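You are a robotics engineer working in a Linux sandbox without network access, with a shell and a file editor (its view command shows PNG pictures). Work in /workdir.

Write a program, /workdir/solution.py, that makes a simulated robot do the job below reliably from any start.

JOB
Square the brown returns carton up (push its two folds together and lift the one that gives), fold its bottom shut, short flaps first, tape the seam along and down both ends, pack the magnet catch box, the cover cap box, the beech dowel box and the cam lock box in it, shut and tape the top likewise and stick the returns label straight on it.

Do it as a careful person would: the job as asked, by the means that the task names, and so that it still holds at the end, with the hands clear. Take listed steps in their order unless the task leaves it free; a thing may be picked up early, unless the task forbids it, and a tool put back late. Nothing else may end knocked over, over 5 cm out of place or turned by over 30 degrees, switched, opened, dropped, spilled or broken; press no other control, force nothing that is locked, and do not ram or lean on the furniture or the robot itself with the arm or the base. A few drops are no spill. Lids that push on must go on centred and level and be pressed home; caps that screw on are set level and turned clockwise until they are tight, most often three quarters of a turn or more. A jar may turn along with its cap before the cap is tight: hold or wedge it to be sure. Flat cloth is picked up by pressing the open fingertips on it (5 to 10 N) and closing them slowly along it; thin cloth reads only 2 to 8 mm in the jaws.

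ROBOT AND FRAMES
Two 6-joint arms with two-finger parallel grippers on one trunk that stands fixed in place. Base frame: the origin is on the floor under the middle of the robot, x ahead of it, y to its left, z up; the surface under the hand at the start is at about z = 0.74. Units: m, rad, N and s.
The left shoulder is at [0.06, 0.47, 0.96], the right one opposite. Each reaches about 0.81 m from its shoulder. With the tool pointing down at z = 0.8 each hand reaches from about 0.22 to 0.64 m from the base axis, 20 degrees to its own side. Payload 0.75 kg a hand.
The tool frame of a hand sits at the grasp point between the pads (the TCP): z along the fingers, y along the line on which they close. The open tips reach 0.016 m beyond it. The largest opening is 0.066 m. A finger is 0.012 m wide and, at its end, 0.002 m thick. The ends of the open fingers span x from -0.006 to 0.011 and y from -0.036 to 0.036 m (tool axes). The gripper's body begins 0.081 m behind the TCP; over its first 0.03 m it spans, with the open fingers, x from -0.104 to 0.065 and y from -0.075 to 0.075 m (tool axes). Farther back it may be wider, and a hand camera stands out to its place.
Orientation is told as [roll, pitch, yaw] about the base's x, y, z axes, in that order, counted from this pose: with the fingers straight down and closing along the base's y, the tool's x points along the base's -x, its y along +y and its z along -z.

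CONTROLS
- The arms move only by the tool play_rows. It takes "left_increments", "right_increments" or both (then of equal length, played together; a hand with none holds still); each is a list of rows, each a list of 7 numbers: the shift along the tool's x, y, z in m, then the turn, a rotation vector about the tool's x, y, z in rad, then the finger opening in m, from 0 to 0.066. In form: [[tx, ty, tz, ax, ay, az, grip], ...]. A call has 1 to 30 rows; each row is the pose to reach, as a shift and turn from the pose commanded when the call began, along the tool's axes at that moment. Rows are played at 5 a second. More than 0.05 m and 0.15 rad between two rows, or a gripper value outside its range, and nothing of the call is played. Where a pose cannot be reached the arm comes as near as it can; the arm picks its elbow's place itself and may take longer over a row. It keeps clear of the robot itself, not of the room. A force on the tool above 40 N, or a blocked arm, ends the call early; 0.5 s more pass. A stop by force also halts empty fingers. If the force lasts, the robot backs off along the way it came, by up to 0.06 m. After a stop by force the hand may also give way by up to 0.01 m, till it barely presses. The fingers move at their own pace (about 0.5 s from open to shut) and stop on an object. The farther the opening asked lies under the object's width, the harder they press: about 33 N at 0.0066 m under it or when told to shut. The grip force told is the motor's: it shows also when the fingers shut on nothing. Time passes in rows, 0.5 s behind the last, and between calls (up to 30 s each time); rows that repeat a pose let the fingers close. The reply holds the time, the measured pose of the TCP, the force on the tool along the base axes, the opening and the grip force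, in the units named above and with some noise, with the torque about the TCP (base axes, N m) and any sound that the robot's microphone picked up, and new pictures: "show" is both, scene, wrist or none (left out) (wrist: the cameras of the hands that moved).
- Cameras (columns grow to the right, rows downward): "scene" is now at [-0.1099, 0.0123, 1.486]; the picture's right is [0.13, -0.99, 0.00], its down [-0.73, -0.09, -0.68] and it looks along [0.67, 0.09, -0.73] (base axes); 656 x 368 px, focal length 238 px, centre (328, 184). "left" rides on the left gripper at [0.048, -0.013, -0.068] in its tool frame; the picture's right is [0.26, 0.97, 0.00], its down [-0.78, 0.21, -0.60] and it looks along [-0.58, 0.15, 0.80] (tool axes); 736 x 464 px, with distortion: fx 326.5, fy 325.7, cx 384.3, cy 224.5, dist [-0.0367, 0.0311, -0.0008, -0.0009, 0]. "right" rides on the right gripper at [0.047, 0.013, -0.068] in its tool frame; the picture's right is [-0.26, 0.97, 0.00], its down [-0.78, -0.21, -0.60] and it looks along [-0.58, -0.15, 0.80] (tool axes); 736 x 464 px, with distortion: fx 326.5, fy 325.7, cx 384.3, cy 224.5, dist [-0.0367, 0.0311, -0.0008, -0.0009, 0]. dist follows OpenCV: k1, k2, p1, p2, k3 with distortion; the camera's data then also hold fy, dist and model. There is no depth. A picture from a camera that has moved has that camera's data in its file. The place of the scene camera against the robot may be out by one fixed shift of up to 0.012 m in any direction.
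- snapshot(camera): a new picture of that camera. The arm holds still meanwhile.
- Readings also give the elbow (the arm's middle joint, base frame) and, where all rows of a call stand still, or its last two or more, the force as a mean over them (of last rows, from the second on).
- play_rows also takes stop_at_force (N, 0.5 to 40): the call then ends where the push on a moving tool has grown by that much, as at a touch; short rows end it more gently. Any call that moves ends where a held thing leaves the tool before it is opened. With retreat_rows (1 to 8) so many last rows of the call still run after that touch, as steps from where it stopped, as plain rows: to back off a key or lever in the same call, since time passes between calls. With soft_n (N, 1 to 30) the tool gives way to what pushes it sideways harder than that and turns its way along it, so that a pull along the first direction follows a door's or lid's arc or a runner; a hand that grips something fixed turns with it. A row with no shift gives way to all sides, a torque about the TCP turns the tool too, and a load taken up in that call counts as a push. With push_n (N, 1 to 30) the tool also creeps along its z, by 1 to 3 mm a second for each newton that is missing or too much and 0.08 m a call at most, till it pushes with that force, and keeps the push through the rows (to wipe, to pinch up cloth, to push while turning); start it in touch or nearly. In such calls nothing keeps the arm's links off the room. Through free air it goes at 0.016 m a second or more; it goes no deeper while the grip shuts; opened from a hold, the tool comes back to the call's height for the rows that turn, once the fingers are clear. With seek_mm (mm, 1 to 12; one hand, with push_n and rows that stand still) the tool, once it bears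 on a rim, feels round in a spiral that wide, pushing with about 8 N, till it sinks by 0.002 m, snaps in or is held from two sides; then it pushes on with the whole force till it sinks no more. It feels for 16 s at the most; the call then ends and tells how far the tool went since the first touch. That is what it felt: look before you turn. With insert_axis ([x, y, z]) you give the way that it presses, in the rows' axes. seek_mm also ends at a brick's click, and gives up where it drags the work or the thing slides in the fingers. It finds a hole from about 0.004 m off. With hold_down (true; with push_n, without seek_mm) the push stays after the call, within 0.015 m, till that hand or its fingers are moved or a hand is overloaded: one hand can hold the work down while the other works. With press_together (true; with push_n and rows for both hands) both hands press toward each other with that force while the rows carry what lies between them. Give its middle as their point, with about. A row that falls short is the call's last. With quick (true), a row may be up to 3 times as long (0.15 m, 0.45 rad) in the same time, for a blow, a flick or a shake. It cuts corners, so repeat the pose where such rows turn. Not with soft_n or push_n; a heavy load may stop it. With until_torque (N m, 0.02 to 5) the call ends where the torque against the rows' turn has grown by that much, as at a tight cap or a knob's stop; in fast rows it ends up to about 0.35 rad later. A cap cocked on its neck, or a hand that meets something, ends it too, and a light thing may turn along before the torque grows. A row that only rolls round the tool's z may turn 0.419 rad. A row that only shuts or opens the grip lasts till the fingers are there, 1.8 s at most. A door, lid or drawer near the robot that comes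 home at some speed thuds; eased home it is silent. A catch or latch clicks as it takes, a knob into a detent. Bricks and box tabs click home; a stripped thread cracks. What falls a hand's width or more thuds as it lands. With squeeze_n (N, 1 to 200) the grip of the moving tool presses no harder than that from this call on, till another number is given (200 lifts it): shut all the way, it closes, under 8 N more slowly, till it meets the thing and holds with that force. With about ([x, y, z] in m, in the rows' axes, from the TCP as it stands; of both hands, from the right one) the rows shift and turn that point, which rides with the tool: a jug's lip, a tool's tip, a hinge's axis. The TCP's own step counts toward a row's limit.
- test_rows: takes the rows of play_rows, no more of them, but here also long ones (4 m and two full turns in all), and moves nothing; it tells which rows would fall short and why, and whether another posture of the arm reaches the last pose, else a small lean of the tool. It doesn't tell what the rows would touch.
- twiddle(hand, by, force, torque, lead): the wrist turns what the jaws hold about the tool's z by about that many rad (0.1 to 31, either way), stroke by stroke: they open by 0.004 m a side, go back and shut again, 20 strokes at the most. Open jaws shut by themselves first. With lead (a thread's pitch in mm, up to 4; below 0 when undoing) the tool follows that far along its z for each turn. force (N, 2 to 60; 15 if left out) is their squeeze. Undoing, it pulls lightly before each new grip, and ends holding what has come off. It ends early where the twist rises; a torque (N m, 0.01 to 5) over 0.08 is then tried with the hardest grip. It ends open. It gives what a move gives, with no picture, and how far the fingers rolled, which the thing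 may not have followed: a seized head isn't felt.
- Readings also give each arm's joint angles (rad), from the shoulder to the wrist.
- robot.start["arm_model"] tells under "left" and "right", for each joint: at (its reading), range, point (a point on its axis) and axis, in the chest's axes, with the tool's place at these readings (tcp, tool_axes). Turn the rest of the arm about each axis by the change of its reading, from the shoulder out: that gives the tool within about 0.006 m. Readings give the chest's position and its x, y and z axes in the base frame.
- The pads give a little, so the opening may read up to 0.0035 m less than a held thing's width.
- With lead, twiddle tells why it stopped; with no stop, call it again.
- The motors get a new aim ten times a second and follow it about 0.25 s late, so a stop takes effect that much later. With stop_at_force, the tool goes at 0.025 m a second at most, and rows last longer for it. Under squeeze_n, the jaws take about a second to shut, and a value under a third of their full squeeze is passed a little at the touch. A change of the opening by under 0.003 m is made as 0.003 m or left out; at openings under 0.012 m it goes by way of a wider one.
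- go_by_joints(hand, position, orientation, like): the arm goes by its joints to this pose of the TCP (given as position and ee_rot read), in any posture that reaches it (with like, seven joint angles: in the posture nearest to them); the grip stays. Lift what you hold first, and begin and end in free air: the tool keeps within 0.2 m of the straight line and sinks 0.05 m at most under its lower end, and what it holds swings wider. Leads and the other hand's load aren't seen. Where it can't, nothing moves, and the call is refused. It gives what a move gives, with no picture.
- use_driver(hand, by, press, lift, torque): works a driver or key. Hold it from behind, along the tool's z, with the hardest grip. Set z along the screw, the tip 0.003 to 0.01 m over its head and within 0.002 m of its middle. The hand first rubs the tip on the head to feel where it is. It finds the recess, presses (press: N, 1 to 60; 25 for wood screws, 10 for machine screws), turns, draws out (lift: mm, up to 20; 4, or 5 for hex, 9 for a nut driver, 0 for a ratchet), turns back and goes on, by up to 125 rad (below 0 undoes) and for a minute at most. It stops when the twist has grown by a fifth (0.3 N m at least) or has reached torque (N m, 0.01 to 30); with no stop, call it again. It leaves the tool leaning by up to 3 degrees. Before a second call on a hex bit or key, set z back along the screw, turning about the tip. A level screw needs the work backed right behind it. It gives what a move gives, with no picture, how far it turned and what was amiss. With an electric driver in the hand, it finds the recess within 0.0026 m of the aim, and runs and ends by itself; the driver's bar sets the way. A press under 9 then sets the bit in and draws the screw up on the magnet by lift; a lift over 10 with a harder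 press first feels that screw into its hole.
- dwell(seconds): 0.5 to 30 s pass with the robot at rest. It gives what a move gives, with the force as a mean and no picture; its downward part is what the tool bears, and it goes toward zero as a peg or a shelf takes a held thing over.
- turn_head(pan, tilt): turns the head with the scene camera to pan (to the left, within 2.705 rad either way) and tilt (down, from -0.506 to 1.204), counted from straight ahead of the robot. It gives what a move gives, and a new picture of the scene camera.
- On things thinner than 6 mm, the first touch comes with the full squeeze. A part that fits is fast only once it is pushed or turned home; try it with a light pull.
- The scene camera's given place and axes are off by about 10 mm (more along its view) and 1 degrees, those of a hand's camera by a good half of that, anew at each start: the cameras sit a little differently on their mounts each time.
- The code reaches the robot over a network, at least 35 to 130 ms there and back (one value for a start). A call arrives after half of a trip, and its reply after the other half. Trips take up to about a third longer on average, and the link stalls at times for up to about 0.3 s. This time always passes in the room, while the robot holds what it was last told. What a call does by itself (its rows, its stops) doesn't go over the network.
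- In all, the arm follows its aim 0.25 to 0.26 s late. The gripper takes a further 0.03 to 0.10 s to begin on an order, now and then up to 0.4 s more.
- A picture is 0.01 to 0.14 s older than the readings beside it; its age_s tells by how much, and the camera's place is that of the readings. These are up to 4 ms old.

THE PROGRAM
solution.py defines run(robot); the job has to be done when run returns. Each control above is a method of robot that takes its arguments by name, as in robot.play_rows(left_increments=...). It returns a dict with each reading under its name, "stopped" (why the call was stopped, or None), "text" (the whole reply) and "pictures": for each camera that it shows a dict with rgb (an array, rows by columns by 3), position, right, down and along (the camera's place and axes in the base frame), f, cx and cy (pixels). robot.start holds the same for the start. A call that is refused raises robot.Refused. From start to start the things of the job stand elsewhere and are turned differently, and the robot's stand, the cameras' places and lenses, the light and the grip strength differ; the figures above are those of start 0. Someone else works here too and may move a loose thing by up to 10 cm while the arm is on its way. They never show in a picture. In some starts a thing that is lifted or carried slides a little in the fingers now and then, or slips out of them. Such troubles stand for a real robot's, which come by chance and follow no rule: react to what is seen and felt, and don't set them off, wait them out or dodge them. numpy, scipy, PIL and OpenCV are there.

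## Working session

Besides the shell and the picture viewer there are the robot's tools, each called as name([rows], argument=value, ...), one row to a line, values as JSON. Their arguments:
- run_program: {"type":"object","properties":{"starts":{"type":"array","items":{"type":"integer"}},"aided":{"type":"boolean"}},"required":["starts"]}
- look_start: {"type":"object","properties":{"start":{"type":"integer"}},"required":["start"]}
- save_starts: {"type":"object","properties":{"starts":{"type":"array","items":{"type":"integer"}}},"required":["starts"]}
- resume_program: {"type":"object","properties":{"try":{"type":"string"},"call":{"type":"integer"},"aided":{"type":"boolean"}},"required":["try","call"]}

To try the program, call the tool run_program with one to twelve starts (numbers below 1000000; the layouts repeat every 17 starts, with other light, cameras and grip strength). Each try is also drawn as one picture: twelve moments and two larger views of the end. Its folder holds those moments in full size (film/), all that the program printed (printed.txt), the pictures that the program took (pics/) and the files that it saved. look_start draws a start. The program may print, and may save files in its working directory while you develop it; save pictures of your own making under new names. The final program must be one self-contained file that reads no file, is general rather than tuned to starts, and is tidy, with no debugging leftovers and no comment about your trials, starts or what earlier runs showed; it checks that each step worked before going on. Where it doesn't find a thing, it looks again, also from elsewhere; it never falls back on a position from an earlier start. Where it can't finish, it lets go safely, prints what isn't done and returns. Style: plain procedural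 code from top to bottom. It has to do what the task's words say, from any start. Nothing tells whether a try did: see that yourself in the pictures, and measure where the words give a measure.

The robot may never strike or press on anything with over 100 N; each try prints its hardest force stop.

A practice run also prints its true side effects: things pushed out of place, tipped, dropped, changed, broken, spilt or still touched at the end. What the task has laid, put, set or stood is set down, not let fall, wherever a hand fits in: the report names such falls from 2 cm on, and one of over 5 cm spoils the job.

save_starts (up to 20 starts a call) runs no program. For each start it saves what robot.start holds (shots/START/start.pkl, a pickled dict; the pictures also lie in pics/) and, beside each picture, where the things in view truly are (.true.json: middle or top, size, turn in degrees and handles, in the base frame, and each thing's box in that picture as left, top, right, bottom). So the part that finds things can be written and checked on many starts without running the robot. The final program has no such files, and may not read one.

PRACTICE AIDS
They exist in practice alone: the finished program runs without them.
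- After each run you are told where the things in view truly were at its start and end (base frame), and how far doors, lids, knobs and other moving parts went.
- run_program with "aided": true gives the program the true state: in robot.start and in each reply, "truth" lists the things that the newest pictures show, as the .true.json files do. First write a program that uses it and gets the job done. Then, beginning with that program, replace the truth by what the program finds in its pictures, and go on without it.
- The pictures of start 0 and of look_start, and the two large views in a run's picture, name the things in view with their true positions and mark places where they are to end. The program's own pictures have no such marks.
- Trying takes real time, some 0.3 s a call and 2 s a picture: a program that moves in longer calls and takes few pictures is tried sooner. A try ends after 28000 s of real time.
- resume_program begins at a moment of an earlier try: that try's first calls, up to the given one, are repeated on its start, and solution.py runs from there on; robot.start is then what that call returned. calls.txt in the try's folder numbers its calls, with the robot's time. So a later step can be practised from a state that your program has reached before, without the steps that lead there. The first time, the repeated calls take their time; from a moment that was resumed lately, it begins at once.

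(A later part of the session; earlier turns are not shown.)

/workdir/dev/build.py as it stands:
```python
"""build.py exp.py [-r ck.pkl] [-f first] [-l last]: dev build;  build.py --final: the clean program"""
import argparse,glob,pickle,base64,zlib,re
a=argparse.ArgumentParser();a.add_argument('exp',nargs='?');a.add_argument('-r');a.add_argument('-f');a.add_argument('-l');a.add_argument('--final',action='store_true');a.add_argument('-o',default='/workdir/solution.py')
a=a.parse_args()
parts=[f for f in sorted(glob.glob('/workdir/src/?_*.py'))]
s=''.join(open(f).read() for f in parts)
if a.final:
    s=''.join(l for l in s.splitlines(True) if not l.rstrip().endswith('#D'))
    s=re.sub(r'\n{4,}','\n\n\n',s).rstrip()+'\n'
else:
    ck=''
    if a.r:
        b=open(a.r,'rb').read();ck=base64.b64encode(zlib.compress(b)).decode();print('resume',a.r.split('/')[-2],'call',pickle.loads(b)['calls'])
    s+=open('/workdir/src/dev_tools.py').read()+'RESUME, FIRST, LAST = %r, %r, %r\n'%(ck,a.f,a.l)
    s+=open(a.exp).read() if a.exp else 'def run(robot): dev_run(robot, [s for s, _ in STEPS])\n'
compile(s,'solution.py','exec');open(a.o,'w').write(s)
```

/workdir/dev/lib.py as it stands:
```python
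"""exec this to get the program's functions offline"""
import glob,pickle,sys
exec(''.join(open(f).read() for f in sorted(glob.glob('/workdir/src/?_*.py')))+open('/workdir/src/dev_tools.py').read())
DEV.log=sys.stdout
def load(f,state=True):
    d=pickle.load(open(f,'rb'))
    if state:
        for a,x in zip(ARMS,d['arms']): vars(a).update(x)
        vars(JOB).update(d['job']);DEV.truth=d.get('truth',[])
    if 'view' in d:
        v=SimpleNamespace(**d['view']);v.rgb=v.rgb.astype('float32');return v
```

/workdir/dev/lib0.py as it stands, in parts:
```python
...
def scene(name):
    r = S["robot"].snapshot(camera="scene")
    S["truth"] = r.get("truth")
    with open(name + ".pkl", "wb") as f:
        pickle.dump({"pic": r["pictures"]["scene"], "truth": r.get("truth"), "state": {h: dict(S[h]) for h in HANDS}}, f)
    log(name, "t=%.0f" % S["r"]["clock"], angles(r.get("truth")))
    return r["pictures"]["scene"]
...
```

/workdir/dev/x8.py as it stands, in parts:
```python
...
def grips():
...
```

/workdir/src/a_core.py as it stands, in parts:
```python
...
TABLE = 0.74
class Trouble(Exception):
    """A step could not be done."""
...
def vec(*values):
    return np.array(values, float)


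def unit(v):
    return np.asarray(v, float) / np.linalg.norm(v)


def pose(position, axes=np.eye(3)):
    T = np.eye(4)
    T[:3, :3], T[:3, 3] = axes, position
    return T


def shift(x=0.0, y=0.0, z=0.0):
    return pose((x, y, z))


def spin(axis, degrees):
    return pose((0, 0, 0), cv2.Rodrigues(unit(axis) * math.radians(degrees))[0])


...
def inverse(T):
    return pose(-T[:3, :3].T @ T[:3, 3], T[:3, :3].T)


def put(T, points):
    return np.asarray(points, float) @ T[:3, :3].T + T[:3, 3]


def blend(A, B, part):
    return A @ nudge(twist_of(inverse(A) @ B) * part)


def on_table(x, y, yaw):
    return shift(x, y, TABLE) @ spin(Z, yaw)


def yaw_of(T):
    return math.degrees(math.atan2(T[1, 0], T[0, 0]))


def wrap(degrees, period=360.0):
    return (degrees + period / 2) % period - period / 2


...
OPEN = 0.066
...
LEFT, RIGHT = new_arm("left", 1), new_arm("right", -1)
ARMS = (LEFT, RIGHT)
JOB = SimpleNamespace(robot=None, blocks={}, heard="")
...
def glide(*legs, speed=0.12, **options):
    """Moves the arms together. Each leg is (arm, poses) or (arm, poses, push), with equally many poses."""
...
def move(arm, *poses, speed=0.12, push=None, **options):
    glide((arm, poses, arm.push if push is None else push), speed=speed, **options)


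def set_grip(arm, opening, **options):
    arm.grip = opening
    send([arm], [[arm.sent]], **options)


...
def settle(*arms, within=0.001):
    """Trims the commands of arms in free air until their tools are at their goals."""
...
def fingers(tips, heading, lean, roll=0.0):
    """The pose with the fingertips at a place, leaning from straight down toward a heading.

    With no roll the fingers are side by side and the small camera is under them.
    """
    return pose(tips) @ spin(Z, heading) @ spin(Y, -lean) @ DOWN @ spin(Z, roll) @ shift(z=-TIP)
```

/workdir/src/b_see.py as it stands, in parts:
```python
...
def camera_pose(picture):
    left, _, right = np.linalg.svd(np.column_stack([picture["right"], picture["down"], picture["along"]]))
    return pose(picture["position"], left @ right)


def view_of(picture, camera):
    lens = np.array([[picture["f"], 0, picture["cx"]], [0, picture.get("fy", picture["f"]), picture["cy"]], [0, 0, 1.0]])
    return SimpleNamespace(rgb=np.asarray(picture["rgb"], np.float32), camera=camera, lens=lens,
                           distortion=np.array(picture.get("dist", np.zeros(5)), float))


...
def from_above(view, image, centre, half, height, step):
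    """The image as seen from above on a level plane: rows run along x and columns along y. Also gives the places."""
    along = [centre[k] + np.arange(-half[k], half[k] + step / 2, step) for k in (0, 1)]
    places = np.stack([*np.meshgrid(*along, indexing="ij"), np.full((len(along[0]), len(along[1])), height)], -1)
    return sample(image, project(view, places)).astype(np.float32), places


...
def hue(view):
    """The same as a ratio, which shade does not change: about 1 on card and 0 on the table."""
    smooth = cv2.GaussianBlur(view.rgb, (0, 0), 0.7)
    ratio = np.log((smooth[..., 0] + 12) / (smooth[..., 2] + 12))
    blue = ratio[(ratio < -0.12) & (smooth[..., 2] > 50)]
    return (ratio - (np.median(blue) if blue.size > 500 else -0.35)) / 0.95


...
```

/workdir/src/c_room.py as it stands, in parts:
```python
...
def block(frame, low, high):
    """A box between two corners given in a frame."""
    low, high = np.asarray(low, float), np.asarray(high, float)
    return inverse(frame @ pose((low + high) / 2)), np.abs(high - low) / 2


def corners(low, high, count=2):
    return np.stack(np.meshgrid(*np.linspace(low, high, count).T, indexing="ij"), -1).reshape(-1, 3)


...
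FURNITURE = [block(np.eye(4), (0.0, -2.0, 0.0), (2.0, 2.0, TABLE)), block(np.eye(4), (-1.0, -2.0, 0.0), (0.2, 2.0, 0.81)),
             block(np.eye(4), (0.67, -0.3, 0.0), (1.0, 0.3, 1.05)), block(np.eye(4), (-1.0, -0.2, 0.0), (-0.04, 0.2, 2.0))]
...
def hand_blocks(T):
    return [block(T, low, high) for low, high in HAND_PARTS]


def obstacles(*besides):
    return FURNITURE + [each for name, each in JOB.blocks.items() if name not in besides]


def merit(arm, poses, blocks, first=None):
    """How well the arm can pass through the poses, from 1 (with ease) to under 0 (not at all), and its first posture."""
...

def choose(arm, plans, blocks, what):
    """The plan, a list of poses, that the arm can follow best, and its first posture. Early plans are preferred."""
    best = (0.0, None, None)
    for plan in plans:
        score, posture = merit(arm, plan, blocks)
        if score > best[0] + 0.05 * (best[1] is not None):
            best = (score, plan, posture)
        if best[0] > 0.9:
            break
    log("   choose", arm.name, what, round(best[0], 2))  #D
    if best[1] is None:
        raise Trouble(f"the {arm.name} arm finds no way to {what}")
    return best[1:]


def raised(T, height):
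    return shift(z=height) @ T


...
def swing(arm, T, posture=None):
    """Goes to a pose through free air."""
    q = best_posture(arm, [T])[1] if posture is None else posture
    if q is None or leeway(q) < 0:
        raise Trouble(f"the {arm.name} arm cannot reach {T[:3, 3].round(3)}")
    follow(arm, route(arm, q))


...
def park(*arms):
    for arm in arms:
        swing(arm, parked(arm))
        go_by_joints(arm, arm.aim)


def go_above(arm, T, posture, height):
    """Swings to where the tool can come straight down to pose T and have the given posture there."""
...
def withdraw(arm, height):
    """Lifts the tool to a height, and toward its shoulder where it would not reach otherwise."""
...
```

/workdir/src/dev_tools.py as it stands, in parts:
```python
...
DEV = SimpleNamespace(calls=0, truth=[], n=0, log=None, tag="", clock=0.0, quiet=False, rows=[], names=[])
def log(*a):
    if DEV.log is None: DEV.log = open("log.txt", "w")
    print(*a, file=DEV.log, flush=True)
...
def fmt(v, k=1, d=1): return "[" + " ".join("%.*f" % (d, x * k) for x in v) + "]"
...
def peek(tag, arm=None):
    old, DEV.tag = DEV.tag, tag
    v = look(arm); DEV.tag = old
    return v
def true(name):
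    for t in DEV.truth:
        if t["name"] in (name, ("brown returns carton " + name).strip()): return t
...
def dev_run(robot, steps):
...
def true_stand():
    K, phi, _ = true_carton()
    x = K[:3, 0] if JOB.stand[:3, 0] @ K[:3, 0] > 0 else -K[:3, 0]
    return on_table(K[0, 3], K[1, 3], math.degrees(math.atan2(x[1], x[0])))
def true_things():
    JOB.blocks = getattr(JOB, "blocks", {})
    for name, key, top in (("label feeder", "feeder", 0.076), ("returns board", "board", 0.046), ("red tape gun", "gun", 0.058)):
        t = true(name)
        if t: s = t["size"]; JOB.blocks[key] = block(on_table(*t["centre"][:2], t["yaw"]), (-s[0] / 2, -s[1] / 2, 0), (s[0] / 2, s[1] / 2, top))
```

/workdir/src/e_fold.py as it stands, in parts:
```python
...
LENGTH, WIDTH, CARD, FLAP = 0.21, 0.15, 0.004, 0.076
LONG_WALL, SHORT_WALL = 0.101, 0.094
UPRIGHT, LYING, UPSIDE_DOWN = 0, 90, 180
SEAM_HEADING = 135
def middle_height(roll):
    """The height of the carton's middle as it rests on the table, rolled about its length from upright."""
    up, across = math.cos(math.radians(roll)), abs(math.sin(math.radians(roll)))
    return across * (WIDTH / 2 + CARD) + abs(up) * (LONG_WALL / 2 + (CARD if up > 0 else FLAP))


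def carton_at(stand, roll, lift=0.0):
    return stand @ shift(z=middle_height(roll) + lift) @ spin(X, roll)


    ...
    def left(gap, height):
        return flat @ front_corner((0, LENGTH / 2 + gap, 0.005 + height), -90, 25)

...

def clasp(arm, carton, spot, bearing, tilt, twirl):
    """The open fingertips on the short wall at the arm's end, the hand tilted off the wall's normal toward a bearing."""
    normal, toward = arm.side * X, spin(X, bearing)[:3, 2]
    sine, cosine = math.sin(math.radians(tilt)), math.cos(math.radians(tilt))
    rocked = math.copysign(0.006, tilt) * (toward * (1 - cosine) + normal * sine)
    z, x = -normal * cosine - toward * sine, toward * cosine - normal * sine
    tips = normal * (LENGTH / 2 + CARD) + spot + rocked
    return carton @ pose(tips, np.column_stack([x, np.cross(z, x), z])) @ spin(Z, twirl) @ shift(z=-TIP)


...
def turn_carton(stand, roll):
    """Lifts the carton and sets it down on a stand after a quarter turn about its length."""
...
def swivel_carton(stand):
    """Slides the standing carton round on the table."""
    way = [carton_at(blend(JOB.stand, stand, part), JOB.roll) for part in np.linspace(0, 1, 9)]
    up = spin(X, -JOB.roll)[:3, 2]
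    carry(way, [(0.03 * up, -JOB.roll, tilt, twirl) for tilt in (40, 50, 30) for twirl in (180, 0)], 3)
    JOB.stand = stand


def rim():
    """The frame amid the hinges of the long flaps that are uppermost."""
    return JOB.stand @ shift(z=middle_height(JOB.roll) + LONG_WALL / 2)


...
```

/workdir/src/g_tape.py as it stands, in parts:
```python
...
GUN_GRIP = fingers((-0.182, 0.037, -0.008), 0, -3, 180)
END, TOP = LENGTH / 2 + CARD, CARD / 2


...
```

View /workdir/dev/v.png

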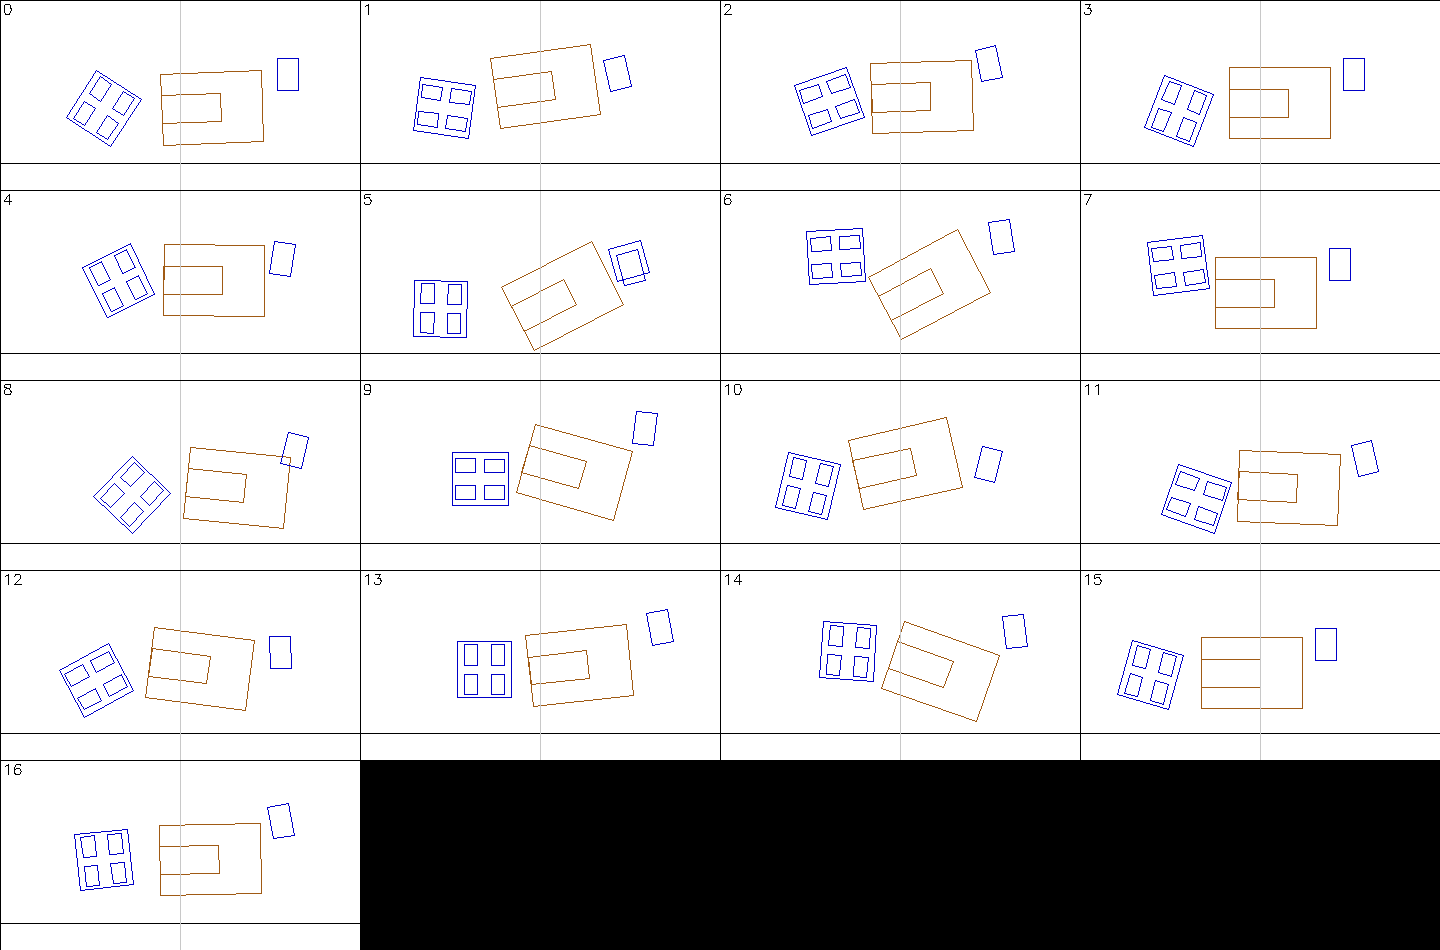

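```bash
cd /workdir && cat > dev/t4.py <<'EOF'
exec(open('/workdir/dev/lib.py').read())
ims=[]
for s in range(17):
    st=pickle.load(open(f'shots/{s}/start.pkl','rb')); p=st['pictures']['scene']; v=view_of(p,camera_pose(p))
    im=np.stack([from_above(v,v.rgb[...,k],(0.42,0),(0.32,0.7),TABLE,0.004)[0] for k in range(3)],-1)
    h,pl=from_above(v,hue(v),(0.42,0),(0.32,0.7),TABLE,0.004)
    blue=(np.abs(h)<0.15)&(im[...,2]>50)
    edge=[]
    for j in range(100,260,25):
        r=np.nonzero(np.convolve(blue[:,j],np.ones(3),'valid')==3)[0]; edge.append(pl[r[0],j,0] if len(r) else 0)
    print(s,np.round(edge,3))
    ims.append(np.nan_to_num(im[::-1,::-1]).astype('uint8'))
ims+=[ims[0]*0]*3
from PIL import Image
Image.fromarray(np.vstack([np.hstack(ims[i:i+4]) for i in range(0,20,4)])).save('dev/v.png')
EOF
python3 dev/t4.py
```

```text
0 [0.216 0.216 0.216 0.22  0.216 0.216 0.216]
1 [0.236 0.236 0.236 0.236 0.24  0.24  0.24 ]
2 [0.276 0.276 0.276 0.276 0.276 0.276 0.276]
3 [0.232 0.228 0.228 0.228 0.228 0.236 0.228]
4 [0.276 0.276 0.272 0.272 0.272 0.272 0.272]
5 [0.208 0.208 0.208 0.508 0.212 0.216 0.456]
6 [0.28  0.28  0.6   0.544 0.284 0.284 0.284]
7 [0.22 0.22 0.22 0.22 0.22 0.22 0.22]
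8 [0.192 0.192 0.192 0.196 0.196 0.196 0.2  ]
9 [0.268 0.268 0.264 0.26  0.26  0.256 0.256]
10 [0.232 0.228 0.228 0.228 0.228 0.232 0.228]
11 [0.196 0.196 0.196 0.192 0.196 0.196 0.196]
12 [0.236 0.236 0.236 0.236 0.24  0.24  0.24 ]
13 [0.224 0.224 0.224 0.228 0.228 0.232 0.232]
14 [0.528 0.564 0.284 0.284 0.284 0.284 0.284]
15 [0.224 0.228 0.228 0.228 0.228 0.232 0.232]
16 [0.232 0.232 0.232 0.232 0.232 0.232 0.232]
```

```bash
cd /workdir && cat > dev/w1.py <<'EOF'
def back():
    peek("s"); JOB.stand = true_stand(); JOB.blocks.pop("carton", 0); true_things()
    JOB.blocks["carton"] = block(JOB.stand, (-0.109, -0.079, 0), (0.109, 0.079, 0.18))
    swivel_carton(on_table(*JOB.stand[:2, 3], 100)); peek("s")
def lay():
    JOB.stand = true_stand(); turn_carton(on_table(0.385, -0.06, 100), 270); peek("s")
def upright():
    JOB.stand = true_stand(); turn_carton(on_table(0.34, -0.03, 95), 360); park(LEFT, RIGHT); peek("s")
def run(robot): dev_run(robot, [calibrate, back, lay, upright])
EOF
python3 dev/build.py dev/w1.py -r runs/055_start3/ck_end.pkl -f back
```

```text
resume 055_start3 call 301
```

resume_program(try="055_start3", call=301, aided=true)

```text
start 3: the program ran to its end; ended at 481 s after 33 calls; force stops 0; side effects: none; picture: runs/056_start3/film.png
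truly, at the start (base frame, m): brown returns carton middle [0.41, 0.005, 0.742], turned -90.0 degrees; magnet catch box middle [0.447, 0.315, 0.767], turned 159.0 degrees; brown returns carton inside top [0.365, 0.005, 0.818], turned -90.0 degrees; cover cap box middle [0.35, 0.353, 0.767], turned 159.0 degrees; beech dowel box middle [0.412, 0.225, 0.767], turned 159.0 degrees; cam lock box middle [0.315, 0.263, 0.767], turned 159.0 degrees; returns label middle [0.514, -0.335, 0.815], turned -90.0 degrees; returns board middle [0.381, 0.289, 0.744], turned 159.0 degrees; brown returns carton back bottom flap middle [0.321, -0.145, 0.751], turned to 0.0 degrees (shut 90.0, open 0.0); brown returns carton front bottom flap middle [0.321, 0.005, 0.742], turned to 0.0 degrees (shut 90.0, open 0.0); brown returns carton back wall middle [0.41, -0.145, 0.751], turned to 178.0 degrees (shut 90.0, open 0.0); brown returns carton left bottom flap middle [0.325, 0.035, 0.748], turned to 0.0 degrees (shut 90.0, open 0.0); brown returns carton left wall middle [0.41, 0.035, 0.748], turned to 2.0 degrees (shut 90.0, open 0.0); brown returns carton back top flap middle [0.499, -0.145, 0.751], turned to 0.0 degrees (shut 90.0, open 0.0); brown returns carton front top flap middle [0.499, 0.005, 0.742], turned to 0.0 degrees (shut 90.0, open 0.0); brown returns carton left top flap middle [0.495, 0.035, 0.748], turned to 0.0 degrees (shut 90.0, open 0.0)
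truly, at the end (base frame, m): brown returns carton middle [0.39, -0.059, 0.895], turned -80.0 degrees; magnet catch box middle [0.447, 0.315, 0.767], turned 159.0 degrees; cover cap box middle [0.35, 0.353, 0.767], turned 159.0 degrees; beech dowel box middle [0.412, 0.225, 0.767], turned 159.0 degrees; cam lock box middle [0.315, 0.263, 0.767], turned 159.0 degrees; returns label middle [0.514, -0.335, 0.815], turned -90.0 degrees; brown returns carton left wall middle [0.372, 0.044, 0.818], turned to 88.1 degrees (shut 90.0, open 0.0); brown returns carton front top flap middle [0.303, -0.074, 0.895], turned to 1.1 degrees (shut 90.0, open 0.0); brown returns carton left bottom flap middle [0.424, 0.014, 0.82], turned to 91.6 degrees (shut 90.0, open 0.0); brown returns carton right top flap middle [0.325, -0.181, 0.819], turned to 0.0 degrees (shut 90.0, open 0.0); brown returns carton left top flap middle [0.289, 0.029, 0.818], turned to 0.0 degrees (shut 90.0, open 0.0); brown returns carton front bottom flap middle [0.44, -0.05, 0.857], turned to 90.3 degrees (shut 90.0, open 0.0); brown returns carton back bottom flap middle [0.441, -0.055, 0.78], turned to 90.4 degrees (shut 90.0, open 0.0); label feeder middle [0.54, -0.335, 0.777], turned -90.0 degrees; brown returns carton back wall middle [0.391, -0.064, 0.742], turned to 91.9 degrees (shut 90.0, open 0.0); brown returns carton back top flap middle [0.303, -0.079, 0.742], turned to 0.3 degrees (shut 90.0, open 0.0)
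truly, parts that move: brown returns carton back bottom flap turns from 90 (shut) to 0 (open) degrees: 0 at the start, 0 to 90.4 on the way, 90.4 at the end; brown returns carton front bottom flap turns from 90 (shut) to 0 (open) degrees: 0 at the start, 0 to 90.4 on the way, 90.3 at the end; brown returns carton back wall turns from 90 (shut) to 0 (open) degrees: 178 at the start, 91.9 to 178 on the way, 91.9 at the end; brown returns carton left bottom flap turns from 90 (shut) to 0 (open) degrees: 0 at the start, 0 to 93 on the way, 91.6 at the end; brown returns carton left wall turns from 90 (shut) to 0 (open) degrees: 2 at the start, 2 to 88.1 on the way, 88.1 at the end; brown returns carton back top flap turns from 90 (shut) to 0 (open) degrees: 0 at the start, -0.2 to 0.3 on the way, 0.3 at the end; brown returns carton front top flap turns from 90 (shut) to 0 (open) degrees: 0 at the start, 0 to 2.9 on the way, 1.1 at the end; brown returns carton left top flap turns from 90 (shut) to 0 (open) degrees: 0 at the start, 0 to 0 on the way, 0 at the end
FAILED <run_path>.Trouble: the left arm finds no way to turn the carton
```

```bash
cd /workdir && dev/lg 056 back 200 | grep -v "^    [0-9]\|None heard"; python3 dev/mont.py runs/056_start3/v*s_*.pkl -c 4 -s 1.2 -k 170 40 470 260
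```

```text
== back call 301 t=0 real 0
  v001s_s t=0 K[0.387 -0.053 0.866] x[-0.69 0.72 -0.00] z[-0.00 -0.00 -1.00] phi=90.0 fb=90 ft=2
   choose left turn the carton 1.0
   choose right turn the carton 1.0
  v002s_clasp t=444 K[0.388 -0.053 0.866] x[-0.71 0.70 -0.00] z[0.00 0.00 -1.00] phi=88.1 bb=90 fb=90 lb=93
  v003s_turned t=446 K[0.390 -0.054 0.866] x[-0.31 0.95 -0.00] z[0.00 -0.00 -1.00] phi=88.1 bb=90 fb=90 lb=93
  v004s_s t=453 K[0.391 -0.054 0.866] x[-0.21 0.98 -0.00] z[-0.00 -0.00 -1.00] phi=88.1 bb=90 fb=90 lb=93
== lay call 318 t=453 real 36
   choose left turn the carton 0.38
   choose right turn the carton 0.62
  v005s_clasp t=468 K[0.392 -0.055 0.867] x[-0.22 0.98 -0.00] z[0.00 -0.00 -1.00] phi=88.1 bb=90 fb=90 lb=93
  v006s_turned t=474 K[0.390 -0.060 0.836] x[-0.17 0.99 0.03] z[-0.99 -0.17 -0.00] phi=88.1 bb=90 fb=90 lb=92
  v007s_s t=481 K[0.391 -0.061 0.819] x[-0.17 0.99 -0.00] z[-0.99 -0.17 0.00] phi=88.1 bb=90 fb=90 lb=92
== upright call 334 t=481 real 86
   choose left turn the carton 0.0
FAILED <run_path>.Trouble: the left arm finds no way to turn the carton ['line 1032, in dev_run', 'line 1066, in upright', 'line 882, in turn_carton', 'line 859, in carry', 'line 676, in choose']
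```

```bash
cd /workdir && python3 - <<'EOF'
s=open('src/c_room.py').read()
a=s.index('def choose('); b=s.index('def raised(')
s=s[:a]+'''def best_plan(arm, plans, blocks):
    """The merit, the plan (a list of poses) and the first posture of the best of the plans. Early ones are preferred."""
    best = (-math.inf, None, None)
    for plan in plans:
        score, posture = merit(arm, plan, blocks)
        if score > best[0] + 0.1 * (best[0] > 0):
            best = (score, plan, posture)
        if best[0] > 0.85:
            break
    return best


def choose(arm, plans, blocks, what):
    score, plan, posture = best_plan(arm, plans, blocks)
    log("   choose", arm.name, what, round(score, 2), [p is plan for p in plans].index(True) if plan else None)  #D
    if score <= 0:
        raise Trouble(f"the {arm.name} arm finds no way to {what}")
    return plan, posture


'''+s[b:]
open('src/c_room.py','w').write(s)
s=open('src/e_fold.py').read()
a=s.index('def clasp('); b=s.index('def rim(')
s=s[:a]+'''def clasp(arm, spot, bearing, twirl):
    """The open fingertips flat on the short wall at the arm's end, the hand tilted a little toward a bearing."""
    return (pose(arm.side * END * X + spot) @ spin(X, bearing) @ spin(Z, 90 + 90 * arm.side) @ shift(-0.0007)
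            @ fingers((0, 0, 0), 0, 83, twirl))


def cage(arm, diagonal, roll, lean, twirl):
    """The open fingers astride an upright corner at the arm's end."""
    upright = spin(X, -roll) @ spin(Z, 90 - 90 * arm.side)
    corner = upright @ shift(END, diagonal * (WIDTH / 2 + CARD), 0.025) @ spin(Z, 45 * diagonal)
    return corner @ fingers((0.006 * math.cos(math.radians(lean)) - OPEN / 2, 0, 0), 180, lean, twirl)


def both(plans, part, squeeze=0.0, along=X, speed=0.08):
    """Takes both hands through a part of their plans, pressing toward each other."""
    glide(*((arm, plan[part], -squeeze * arm.side * along) for arm, plan in zip(ARMS, plans)), speed=speed)


def plan_carrying(way, grips, outward, leeway_out):
    """Plans for both hands to come in along the outward line, take the carton through a list of poses, and leave."""
    found = []
    for arm in ARMS:
        out, options = pose(arm.side * leeway_out * outward), []
        for grip in grips(arm):
            options.append([way[0] @ out @ grip, *(carton @ grip for carton in way), way[-1] @ out @ grip,
                            raised(way[-1] @ out @ grip, 0.04)])
        found.append(best_plan(arm, options, obstacles("carton")))
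    return min(each[0] for each in found), [each[1] for each in found], [each[2] for each in found]


def plan_turn(start, first_roll, goal, last_roll):
    """A quarter turn about the carton's length, held between the hands by its short walls."""
    way = [carton_at(blend(start, goal, part), first_roll + (last_roll - first_roll) * part, 0.015)
           for part in np.linspace(0, 1, 9)]
    way = [carton_at(start, first_roll), *way, carton_at(goal, last_roll, 0.003)]
    up = sum(spin(X, -roll)[:3, 2] for roll in (first_roll, last_roll))
    spot = up * (0, 0.033, 0.036 if up[2] > 0 else 0.005)
    return plan_carrying(way, lambda arm: [clasp(arm, spot, offset - (first_roll + last_roll) / 2, twirl)
                                           for offset in (45, -45, 30, -30) for twirl in (0, 180)], X, 0.022)


def plan_slide(start, goal, roll):
    """A slide on the table, with the hands astride opposite corners."""
    way = [carton_at(blend(start, goal, part), roll) for part in np.linspace(0, 1, 7)]
    return max((plan_carrying(way, lambda arm: [cage(arm, diagonal, roll, lean, 0) for lean in (55, 62, 48)],
                              spin(X, -roll)[:3, :3] @ unit((1, diagonal, 0)), 0.07) for diagonal in (-1, 1)),
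               key=lambda each: each[0])


def carry(planned, squeeze, what):
    score, plans, starts = planned
    log("   carry", what, round(score, 2))  #D
    if score <= 0:
        raise Trouble(f"the arms find no way to {what}")
    for arm, plan, posture in zip(ARMS, plans, starts):
        set_grip(arm, OPEN)
        go_above(arm, plan[0], posture, 1.0)
    first, last = (unit(plans[0][k][:3, 3] - plans[0][k + step][:3, 3]) for k, step in ((0, 1), (-2, -1)))
    both(plans, slice(0, 1), speed=0.12)
    both(plans, slice(1, 2), speed=0.04)
    both([[plan[1]] * 3 for plan in plans], slice(None), squeeze, first)
    peek("clasp")  #D
    both(plans, slice(2, -3), squeeze, last)
    both(plans, slice(-3, -2), squeeze, last, 0.03)
    peek("moved")  #D
    both([[plan[-3]] * 3 for plan in plans], slice(None))
    both(plans, slice(-2, None), speed=0.06)
    for arm in ARMS:
        withdraw(arm, 1.02)


def turn_carton(stand, roll):
    carry(plan_turn(JOB.stand, JOB.roll, stand, roll), 8, "turn the carton")
    JOB.stand, JOB.roll = stand, roll


def slide_carton(stand):
    carry(plan_slide(JOB.stand, stand, JOB.roll), 0, "slide the carton")
    JOB.stand = stand


'''+s[b:]
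s=s.replace('UPRIGHT, LYING','END, TOP = LENGTH / 2 + CARD, CARD / 2\nUPRIGHT, LYING').replace('(CARD if up > 0 else FLAP)','(CARD / 2 if up > 0 else FLAP)')
open('src/e_fold.py','w').write(s)
s=open('src/g_tape.py').read().replace('END, TOP = LENGTH / 2 + CARD, CARD / 2\n',''); open('src/g_tape.py','w').write(s)
s=open('src/dev_tools.py').read()
a=s.index('def true_things')
s=s[:a]+'''def true_things():
    JOB.blocks = getattr(JOB, "blocks", {})
    for t in DEV.truth:
        key = {"label feeder": "feeder", "returns board": "board", "red tape gun": "gun"}.get(t["name"], t["name"] if t["name"].endswith(" box") else None)
        if key: s = t["size"]; JOB.blocks[key] = block(on_table(*t["centre"][:2], t["yaw"]), (-s[0] / 2, -s[1] / 2, 0), (s[0] / 2, s[1] / 2, t["foot_top_z"][1] - TABLE))
'''
open('src/dev_tools.py','w').write(s)
EOF
cat > dev/t5.py <<'EOF'
exec(open('/workdir/dev/lib.py').read())
load('runs/056_start3/v007s_s.pkl'); true_things()
import json
for t in json.load(open(glob.glob('shots/3/pics/*scene.true.json')[0]))['things']:
    if t['name'].endswith(' box') or 'board' in t['name']: DEV.truth=[t]; true_things()
print(list(JOB.blocks))
C=np.eye(4)
for arm in ARMS: print(clasp(arm,vec(0,0.03,0.01),30,0).round(3))
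S=on_table(0.391,-0.061,100)
for g in ((0.39,-0.06,100),(0.36,-0.06,90),(0.34,-0.03,95),(0.36,-0.10,90)):
    t=time.time(); r=plan_turn(S,270,on_table(*g),360); print(g,round(r[0],2),round(time.time()-t,1))
for g in ((0.34,-0.03,95),(0.30,0,90),(0.38,-0.06,135)):
    r=plan_slide(S,on_table(*g),360); print(g,round(r[0],2))
print(plan_slide(S,on_table(0.38,-0.06,135),180)[0])
EOF
python3 dev/t5.py
```

```text
['feeder', 'board', 'gun', 'carton', 'magnet catch box', 'cover cap box', 'beech dowel box', 'cam lock box']
[[ 0.122 -0.    -0.993  0.126]
 [ 0.496 -0.866  0.061  0.029]
 [-0.86  -0.5   -0.106  0.012]
 [ 0.     0.     0.     1.   ]]
[[-0.122  0.     0.993 -0.126]
 [ 0.496  0.866  0.061  0.029]
 [-0.86   0.5   -0.106  0.012]
 [ 0.     0.     0.     1.   ]]
(0.39, -0.06, 100) -0.5 0.2
(0.36, -0.06, 90) 0.29 0.2
(0.34, -0.03, 95) -0.01 0.2
(0.36, -0.1, 90) 0.46 0.2
(0.34, -0.03, 95) 0.56
(0.3, 0, 90) 0.56
(0.38, -0.06, 135) 0.69
0.9318966970982123
```

```bash
cd /workdir && python3 - <<'EOF'
s=open('src/e_fold.py').read()
a=s.index('def rim(')
open('src/e_fold.py','w').write(s[:a].rstrip()+'\n')
open('src/f_flaps.py','w').write('''

# ---------------------------------------------------------------- the flaps

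def rim(stand=None, roll=None):
    """The frame amid the hinges of the long flaps that are uppermost."""
    stand, roll = (JOB.stand, JOB.roll) if stand is None else (stand, roll)
    return stand @ shift(z=middle_height(roll) + LONG_WALL / 2)


def long_hinge(top, side):
    """The frame of a long flap's hinge, with x outward and z up."""
    return top @ spin(Z, 90 * side) @ shift(x=(WIDTH + CARD) / 2)


def short_hinge(top, side):
    return top @ spin(Z, 90 - 90 * side) @ shift((LENGTH + CARD) / 2, 0, (SHORT_WALL - LONG_WALL) / 2)


def on_flap(hinge, angle, radius, skew, lean, roll, gap=0.0):
    """The fingertips on the outer face of a flap that is folded in by an angle."""
    return hinge @ fingers(put(spin(Y, -angle), (CARD + gap, 0, radius)), 180 + skew, lean, roll)


def plan_pair(options_for):
    """The best plans for both hands, the right one clear of the left."""
    found, blocks = [], obstacles("carton")
    for arm in ARMS:
        found.append(best_plan(arm, options_for(arm), blocks))
        blocks = blocks + [each for T in (found[0][1] or [])[-3::2] for each in hand_blocks(T)]
    return min(each[0] for each in found), [each[1] for each in found], [each[2] for each in found]


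def plan_spreading(top):
    def options_for(arm):
        hinge = long_hinge(top, -arm.side)
        return [[on_flap(hinge, angle, 0.05, skew, lean, 0, -0.012) for angle in (15, 0, -15, -30, -45, -60, -72)]
                for lean, skew in ((30, 90), (30, 110), (40, 90), (30, 70))]
    return plan_pair(options_for)


def spread_long_flaps():
    """Bends the long flaps outward, so that the hand fits in between them."""
    plans = take_places(plan_spreading(rim()), 0.0, "spread the flaps")
    both(plans, slice(1, None), speed=0.04)
    peek("out")  #D
    both(plans, slice(-2, -5, -1), speed=0.04)
    for arm in ARMS:
        withdraw(arm, 1.0)
''')
s=open('src/e_fold.py').read()
a=s.index('def carry('); b=s.index('    first, last = (unit(plans')
s=s[:a]+'''def take_places(planned, grip, what):
    """Brings both hands down to the beginnings of their plans."""
    score, plans, starts = planned
    log("   places", what, round(score, 2))  #D
    if score <= 0:
        raise Trouble(f"the arms find no way to {what}")
    for arm, plan, posture in zip(ARMS, plans, starts):
        arm.grip = grip
        go_above(arm, plan[0], posture, 1.0)
    both(plans, slice(0, 1), speed=0.12)
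    return plans


def carry(planned, squeeze, what):
    plans = take_places(planned, OPEN, what)
'''+s[b:].replace('''    both(plans, slice(0, 1), speed=0.12)
''','')
open('src/e_fold.py','w').write(s)
open('src/h_pack.py','w').write('''

# ---------------------------------------------------------------- packing

# A box's frame lies under its middle, with x along its length.
BOX = vec(0.072, 0.048, 0.036)
BOX_LOW, BOX_HIGH = BOX * (-0.5, -0.5, 0), BOX * (0.5, 0.5, 1)
FLOOR = 0.007

# The boxes lie two by two about the carton's middle, where the short flaps can swing down past them.
SLOTS = [(-1, -1), (1, -1), (-1, 1), (1, 1)]


def box_grip(lean):
    return fingers((0, 0, BOX[2] - 0.012), 0, lean)


def way_into(stand, slot, tilt):
    """A box's poses from above the flaps to against a long wall and down along it, tilted for reach."""
    along, across = slot
    low_tilt = tilt if along < 0 else 0
    x = 0.026 * along + 0.0002 * low_tilt
    stops = [(0, 0.015, 0.195, 25), (0, 0.024, 0.11, 15), (0.3 * x, 0.03, 0.056, low_tilt), (x, 0.036, 0.052, low_tilt),
             (x, 0.042, 0.052, low_tilt), (x, 0.041, 0.03, low_tilt), (x, 0.040, FLOOR + 0.002 + 0.0004 * low_tilt, low_tilt)]
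    return [stand @ shift(x, across * y, z) @ spin(Y, tilted) @ spin(Z, 90 * across) for x, y, z, tilted in stops]
''')
EOF
cat > dev/w2.py <<'EOF'
def things():
    peek("s"); JOB.stand = true_stand(); true_things()
def upright():
    things(); turn_carton(on_table(0.36, -0.08, 90), 360); JOB.roll = 0; peek("s")
def slide():
    JOB.stand = true_stand(); slide_carton(on_table(0.34, -0.03, 95)); peek("s")
def spread():
    JOB.stand = true_stand(); spread_long_flaps(); park(LEFT, RIGHT); peek("s")
def pack():
    things(); boxes = [t for t in DEV.truth if t["name"].endswith(" box")]
    JOB.blocks["carton"] = block(JOB.stand, (-0.109, -0.125, 0), (0.109, 0.125, 0.18))
    for t, slot in zip(boxes, SLOTS):
        B = on_table(*t["centre"][:2], t["yaw"]) @ shift(z=0.009); hold = box_grip(18)
        plan, q = choose(LEFT, [[raised(B @ spin(Z, e) @ hold, z) for z in (0.06, 0)] for e in (0, 180)], obstacles(), "box")
        LEFT.grip = OPEN; swing(LEFT, plan[0], q); peek("over", LEFT); move(LEFT, plan[1], speed=0.06); settle(LEFT)
        set_grip(LEFT, 0.0, squeeze_n=12); JOB.blocks.pop(t["name"]); f0 = LEFT.force
        LEFT.held = put(inverse(hold), corners(BOX_LOW, BOX_HIGH)); LEFT.load = (0.08, np.zeros(3))
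        move(LEFT, raised(plan[1], 0.1)); peek("held", LEFT)
        plan, q = choose(LEFT, [[b @ hold for b in way_into(JOB.stand, slot, tilt)] for tilt in (0, 6, 12)], FURNITURE, "pack")
        swing(LEFT, plan[0], q); move(LEFT, *plan[1:4], speed=0.08); settle(LEFT); move(LEFT, plan[4], speed=0.02); peek("wall"); peek("wall", LEFT)
        move(LEFT, plan[5], speed=0.04); move(LEFT, plan[6], speed=0.03); peek("down")
        set_grip(LEFT, BOX[1] + 0.004); LEFT.held = np.zeros((0, 3)); LEFT.load = (0.0, np.zeros(3))
        move(LEFT, plan[5], plan[3], speed=0.05); move(LEFT, *plan[2::-1], speed=0.12); peek("in", LEFT); peek("s")
        JOB.stand = true_stand(); b = true(t["name"])
        if b: log(t["name"], fmt(put(inverse(JOB.stand), b["centre"]), 1000), wrap(b["yaw"] - yaw_of(JOB.stand) - 90, 180), b["tilt"])
    park(LEFT); peek("s")
def run(robot): dev_run(robot, [calibrate, upright, slide, spread, pack])
EOF
cat > dev/t5.py <<'EOF'
exec(open('/workdir/dev/lib.py').read())
load('runs/056_start3/v007s_s.pkl'); true_things()
S=on_table(0.34,-0.03,95)
r=plan_spreading(rim(S,0)); print(r[0])
for slot in SLOTS: print([round(merit(LEFT,[b@box_grip(18) for b in way_into(S,slot,t)],FURNITURE)[0],2) for t in (0,6,12)])
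EOF
python3 dev/t5.py; python3 dev/build.py dev/w2.py -r runs/056_start3/ck_upright.pkl
```

```text
1.0
[np.float64(0.34), np.float64(0.76), 1.0]
[1.0, 1.0, 1.0]
[-inf, np.float64(0.38), np.float64(0.76)]
[np.float64(0.65), np.float64(0.65), np.float64(0.65)]
resume 056_start3 call 334
```

```bash
cd /workdir && sed -i 's/    x = 0.026 \* along + 0.0002 \* low_tilt/    x = 0.027 * along/' src/h_pack.py && python3 dev/build.py dev/w2.py -r runs/056_start3/ck_upright.pkl
```

```text
resume 056_start3 call 334
```

resume_program(try="056_start3", call=334, aided=true)

```text
start 3: the program ran to its end; ended at 542 s after 34 calls; force stops 1, the hardest at 40 N; side effects: returns left top is still touched; returns right top is still touched; returns front top is still touched; returns back top is still touched; picture: runs/057_start3/film.png
truly, at the start (base frame, m): brown returns carton middle [0.41, 0.005, 0.742], turned -90.0 degrees; magnet catch box middle [0.447, 0.315, 0.767], turned 159.0 degrees; brown returns carton inside top [0.365, 0.005, 0.818], turned -90.0 degrees; cover cap box middle [0.35, 0.353, 0.767], turned 159.0 degrees; beech dowel box middle [0.412, 0.225, 0.767], turned 159.0 degrees; cam lock box middle [0.315, 0.263, 0.767], turned 159.0 degrees; returns label middle [0.514, -0.335, 0.815], turned -90.0 degrees; returns board middle [0.381, 0.289, 0.744], turned 159.0 degrees; brown returns carton back bottom flap middle [0.321, -0.145, 0.751], turned to 0.0 degrees (shut 90.0, open 0.0); brown returns carton front bottom flap middle [0.321, 0.005, 0.742], turned to 0.0 degrees (shut 90.0, open 0.0); brown returns carton back wall middle [0.41, -0.145, 0.751], turned to 178.0 degrees (shut 90.0, open 0.0);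 brown returns carton left bottom flap middle [0.325, 0.035, 0.748], turned to 0.0 degrees (shut 90.0, open 0.0); brown returns carton left wall middle [0.41, 0.035, 0.748], turned to 2.0 degrees (shut 90.0, open 0.0); brown returns carton back top flap middle [0.499, -0.145, 0.751], turned to 0.0 degrees (shut 90.0, open 0.0); brown returns carton front top flap middle [0.499, 0.005, 0.742], turned to 0.0 degrees (shut 90.0, open 0.0); brown returns carton left top flap middle [0.495, 0.035, 0.748], turned to 0.0 degrees (shut 90.0, open 0.0)
truly, at the end (base frame, m): brown returns carton middle [0.429, -0.055, 0.792], turned -99.0 degrees; magnet catch box middle [0.447, 0.315, 0.767], turned 159.0 degrees; brown returns carton inside top [0.353, -0.042, 0.748], turned -99.0 degrees; cover cap box middle [0.35, 0.353, 0.767], turned 159.0 degrees; beech dowel box middle [0.412, 0.225, 0.767], turned 159.0 degrees; cam lock box middle [0.315, 0.263, 0.767], turned 159.0 degrees; returns label middle [0.514, -0.335, 0.815], turned -90.0 degrees; brown returns carton front top flap middle [0.446, -0.057, 0.877], turned to -27.0 degrees (shut 90.0, open 0.0); brown returns carton back top flap middle [0.259, -0.032, 0.877], turned to -26.6 degrees (shut 90.0, open 0.0); brown returns carton back wall middle [0.276, -0.035, 0.792], turned to 91.9 degrees (shut 90.0, open 0.0); brown returns carton right top flap middle [0.336, -0.152, 0.877], turned to -2.4 degrees (shut 90.0, open 0.0); brown returns carton back bottom flap middle [0.314, -0.041, 0.742], turned to 90.4 degrees (shut 90.0, open 0.0); brown returns carton left top flap middle [0.369, 0.062, 0.877], turned to -1.3 degrees (shut 90.0, open 0.0); brown returns carton front bottom flap middle [0.391, -0.048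, 0.742], turned to 90.3 degrees (shut 90.0, open 0.0); brown returns carton left wall middle [0.369, 0.061, 0.792], turned to 88.1 degrees (shut 90.0, open 0.0); brown returns carton left bottom flap middle [0.365, 0.023, 0.746], turned to 90.6 degrees (shut 90.0, open 0.0)
truly, parts that move: brown returns carton back bottom flap turns from 90 (shut) to 0 (open) degrees: 0 at the start, 0 to 90.4 on the way, 90.4 at the end; brown returns carton front bottom flap turns from 90 (shut) to 0 (open) degrees: 0 at the start, 0 to 90.4 on the way, 90.3 at the end; brown returns carton back wall turns from 90 (shut) to 0 (open) degrees: 178 at the start, 91.9 to 178 on the way, 91.9 at the end; brown returns carton left bottom flap turns from 90 (shut) to 0 (open) degrees: 0 at the start, 0 to 93 on the way, 90.6 at the end; brown returns carton left wall turns from 90 (shut) to 0 (open) degrees: 2 at the start, 2 to 88.2 on the way, 88.1 at the end; brown returns carton back top flap turns from 90 (shut) to 0 (open) degrees: 0 at the start, -26.6 to 0.3 on the way, -26.6 at the end; brown returns carton front top flap turns from 90 (shut) to 0 (open) degrees: 0 at the start, -27 to 1.7 on the way, -27 at the end; brown returns carton left top flap turns from 90 (shut) to 0 (open) degrees: 0 at the start, -1.3 to 1.4 on the way, -1.3 at the end
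FAILED <run_path>.Trouble: stopped in row 12 (left hand): the force on the tool passed its limit at 40 N (the readings are from after the stop); the commanded pose is now the measured one
```

```bash
cd /workdir && dev/lg 057 upright 150 | grep -v "^    [0-9]\|None heard\|l_"
```

```text
== upright call 334 t=0 real 0
  v001s_s t=0 K[0.391 -0.061 0.819] x[-0.17 0.98 -0.00] z[-0.98 -0.17 -0.00] phi=88.1 bb=90 fb=90 lb=92
   places turn the carton 0.14
  v002s_clasp t=492 K[0.393 -0.064 0.819] x[-0.17 0.99 0.01] z[-0.99 -0.17 0.00] phi=88.1 bb=90 fb=90 lb=92
  v003s_moved t=499 K[0.365 -0.079 0.799] x[0.01 1.00 0.02] z[-0.02 -0.02 1.00] phi=88.2 bb=90 fb=90 lb=91 rb=92
  v004s_s t=505 K[0.370 -0.081 0.792] x[0.01 1.00 -0.00] z[0.00 0.00 1.00] phi=88.1 lb=91 rb=92
== slide call 349 t=505 real 45
   places slide the carton 0.36
    route 2 -0.002 [0.104 0.066]
  v005s_clasp t=521 K[0.370 -0.081 0.792] x[0.01 1.00 -0.00] z[0.00 0.00 1.00] phi=88.1 fb=90 lb=91 rb=92
  v006s_moved t=524 K[0.349 -0.031 0.792] x[-0.03 1.00 0.00] z[0.00 -0.00 1.00] phi=88.1 fb=90 lb=91 rb=92
  v007s_s t=530 K[0.349 -0.031 0.792] x[-0.02 1.00 -0.00] z[0.00 0.00 1.00] phi=88.1 fb=90 rb=92
== spread call 364 t=530 real 84
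   places spread the flaps 1.0
    route 3 0.0 [0.021 0.022]
    !! stopped in row 12 (left hand): the force on the tool passed its limit at 40 N (the readings are from after the stop); the commanded pose is now
FAILED <run_path>.Trouble: stopped in row 12 (left hand): the force on the tool passed its limit at 40 N (the readings are from after the stop); the c
```

```bash
cd /workdir && dev/lg 057 slide 130 | grep "^    3[5-7]" | tail -22; ls runs/057_start3/film; python3 dev/mont.py runs/057_start3/v00[2356]s_*.pkl runs/057_start3/film/1[01]*.png -c 3 -s 1.5 -k 170 40 470 260
```

```text
    353 l p[0.261 0.056 0.825] e[-1.2 -1.4 7.3] r[-0.4 -0.0 -0.0] f[1 -1 2] w66.0 q[1.3 0.3 2.3 -2.1 0.4 2.6]
    353 r p[0.475 -0.220 0.818] e[-1.5 0.1 0.7] r[-0.1 -0.4 0.3] f[2 0 2] w65.6 q[0.2 0.9 1.1 0.7 1.6 -2.2]
    354 l p[0.311 0.008 0.824] e[-0.4 -0.2 6.8] r[-0.0 0.1 0.1] f[-4 7 3] w66.0 q[1.2 0.5 2.0 -2.0 0.3 2.3]
    354 r p[0.428 -0.170 0.816] e[0.7 -0.5 -1.7] r[-0.2 -0.4 0.3] f[10 3 -5] w65.6 q[0.4 0.8 1.3 0.8 1.5 -2.2]
    355 l p[0.311 0.007 0.824] e[-0.4 -0.5 7.0] r[0.0 0.1 -0.0] f[-4 5 2] w66.0 q[1.2 0.5 2.0 -2.0 0.3 2.3]
    355 r p[0.429 -0.169 0.817] e[0.9 0.5 -0.6] r[0.1 -0.3 0.2] f[7 3 -3] w65.6 q[0.4 0.8 1.3 0.8 1.5 -2.2]
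    357 l p[0.281 0.043 0.824] e[0.5 -2.4 6.6] r[-0.1 0.4 0.1] f[3 -7 -5] w66.0 q[1.3 0.4 2.2 -1.9 0.4 2.4]
    357 r p[0.410 -0.123 0.817] e[-0.1 -0.1 -0.2] r[-0.2 -0.3 -0.1] f[-9 -5 2] w65.6 q[0.5 0.9 1.2 0.8 1.5 -2.2]
    358 l p[0.274 0.052 0.823] e[0.3 -1.3 5.8] r[-0.2 0.2 -0.1] f[3 -6 -5] w66.0 q[1.3 0.4 2.2 -1.9 0.4 2.4]
    358 r p[0.406 -0.113 0.817] e[-0.1 0.2 -0.1] r[-0.0 -0.3 0.1] f[-10 -4 2] w65.6 q[0.5 0.9 1.2 0.8 1.5 -2.2]
    360 l p[0.274 0.052 0.824] e[-0.3 -1.0 6.1] r[-0.4 0.5 0.4] f[2 -5 -4] w66.0 q[1.3 0.4 2.2 -1.9 0.4 2.4]
    360 r p[0.407 -0.112 0.818] e[0.8 0.7 0.3] r[0.0 -0.4 0.1] f[-9 -5 3] w65.6 q[0.5 0.9 1.2 0.8 1.5 -2.2]
    361 l p[0.227 0.092 0.825] e[6.9 -6.2 -32.7] r[-0.1 0.2 -0.3] f[2 -6 -5] w66.0 q[1.4 0.3 2.4 -1.9 0.5 2.6]
    361 r p[0.460 -0.160 0.820] e[0.7 -1.5 -37.5] r[-0.0 -0.6 0.1] f[-12 -4 2] w65.6 q[0.4 1.0 1.0 0.7 1.6 -2.2]
    362 l p[0.224 0.099 0.974] e[3.8 0.5 -34.7] r[1.0 0.1 0.6] f[1 1 -4] w66.0 q[1.4 -0.2 2.2 -1.0 0.6 1.5]
    363 r p[0.461 -0.160 0.934] e[2.3 -1.9 -75.6] r[-1.9 3.2 0.1] f[-6 -2 -2] w65.6 q[0.4 0.9 0.7 0.8 1.9 -1.9]
    365 l p[0.412 -0.026 0.949] e[7.3 3.7 -36.6] r[1.4 -0.2 0.8] f[-9 11 -2] w0.0 q[0.8 0.6 1.1 0.4 1.1 -0.8]
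    366 r p[0.290 -0.037 0.925] e[-1.5 -3.7 -60.5] r[-1.8 2.3 0.2] f[-4 -5 1] w0.0 q[0.9 0.3 1.7 0.5 0.8 -0.9]
    367 l p[0.412 -0.027 0.863] e[6.7 2.4 -26.7] r[-0.0 -0.5 0.6] f[-0 -2 10] w0.0 q[0.8 0.7 1.2 0.4 0.8 -0.9]
    367 r p[0.295 -0.029 0.851] e[2.6 2.8 -38.2] r[0.8 1.1 -0.0] f[0 -10 28] w0.0 q[0.9 0.4 1.8 0.6 0.6 -1.1]
    368 l p[0.431 -0.052 0.858] e[-39.4 -24.2 -7.7] r[-0.8 1.5 -3.1] f[9 -8 5] w0.0 q[0.8 0.9 0.9 0.5 1.0 -0.9]
    368 r p[0.276 -0.038 0.847] e[49.0 -4.1 -19.4] r[2.6 -1.0 -4.6] f[1 -1 1] w0.0 q[1.0 0.3 2.0 0.7 0.4 -1.1]
00_429s.png
01_453s.png
02_477s.png
03_481s.png
04_481s.png
05_492s.png
06_499s.png
07_505s.png
08_521s.png
09_524s.png
10_530s.png
11_542s.png
```

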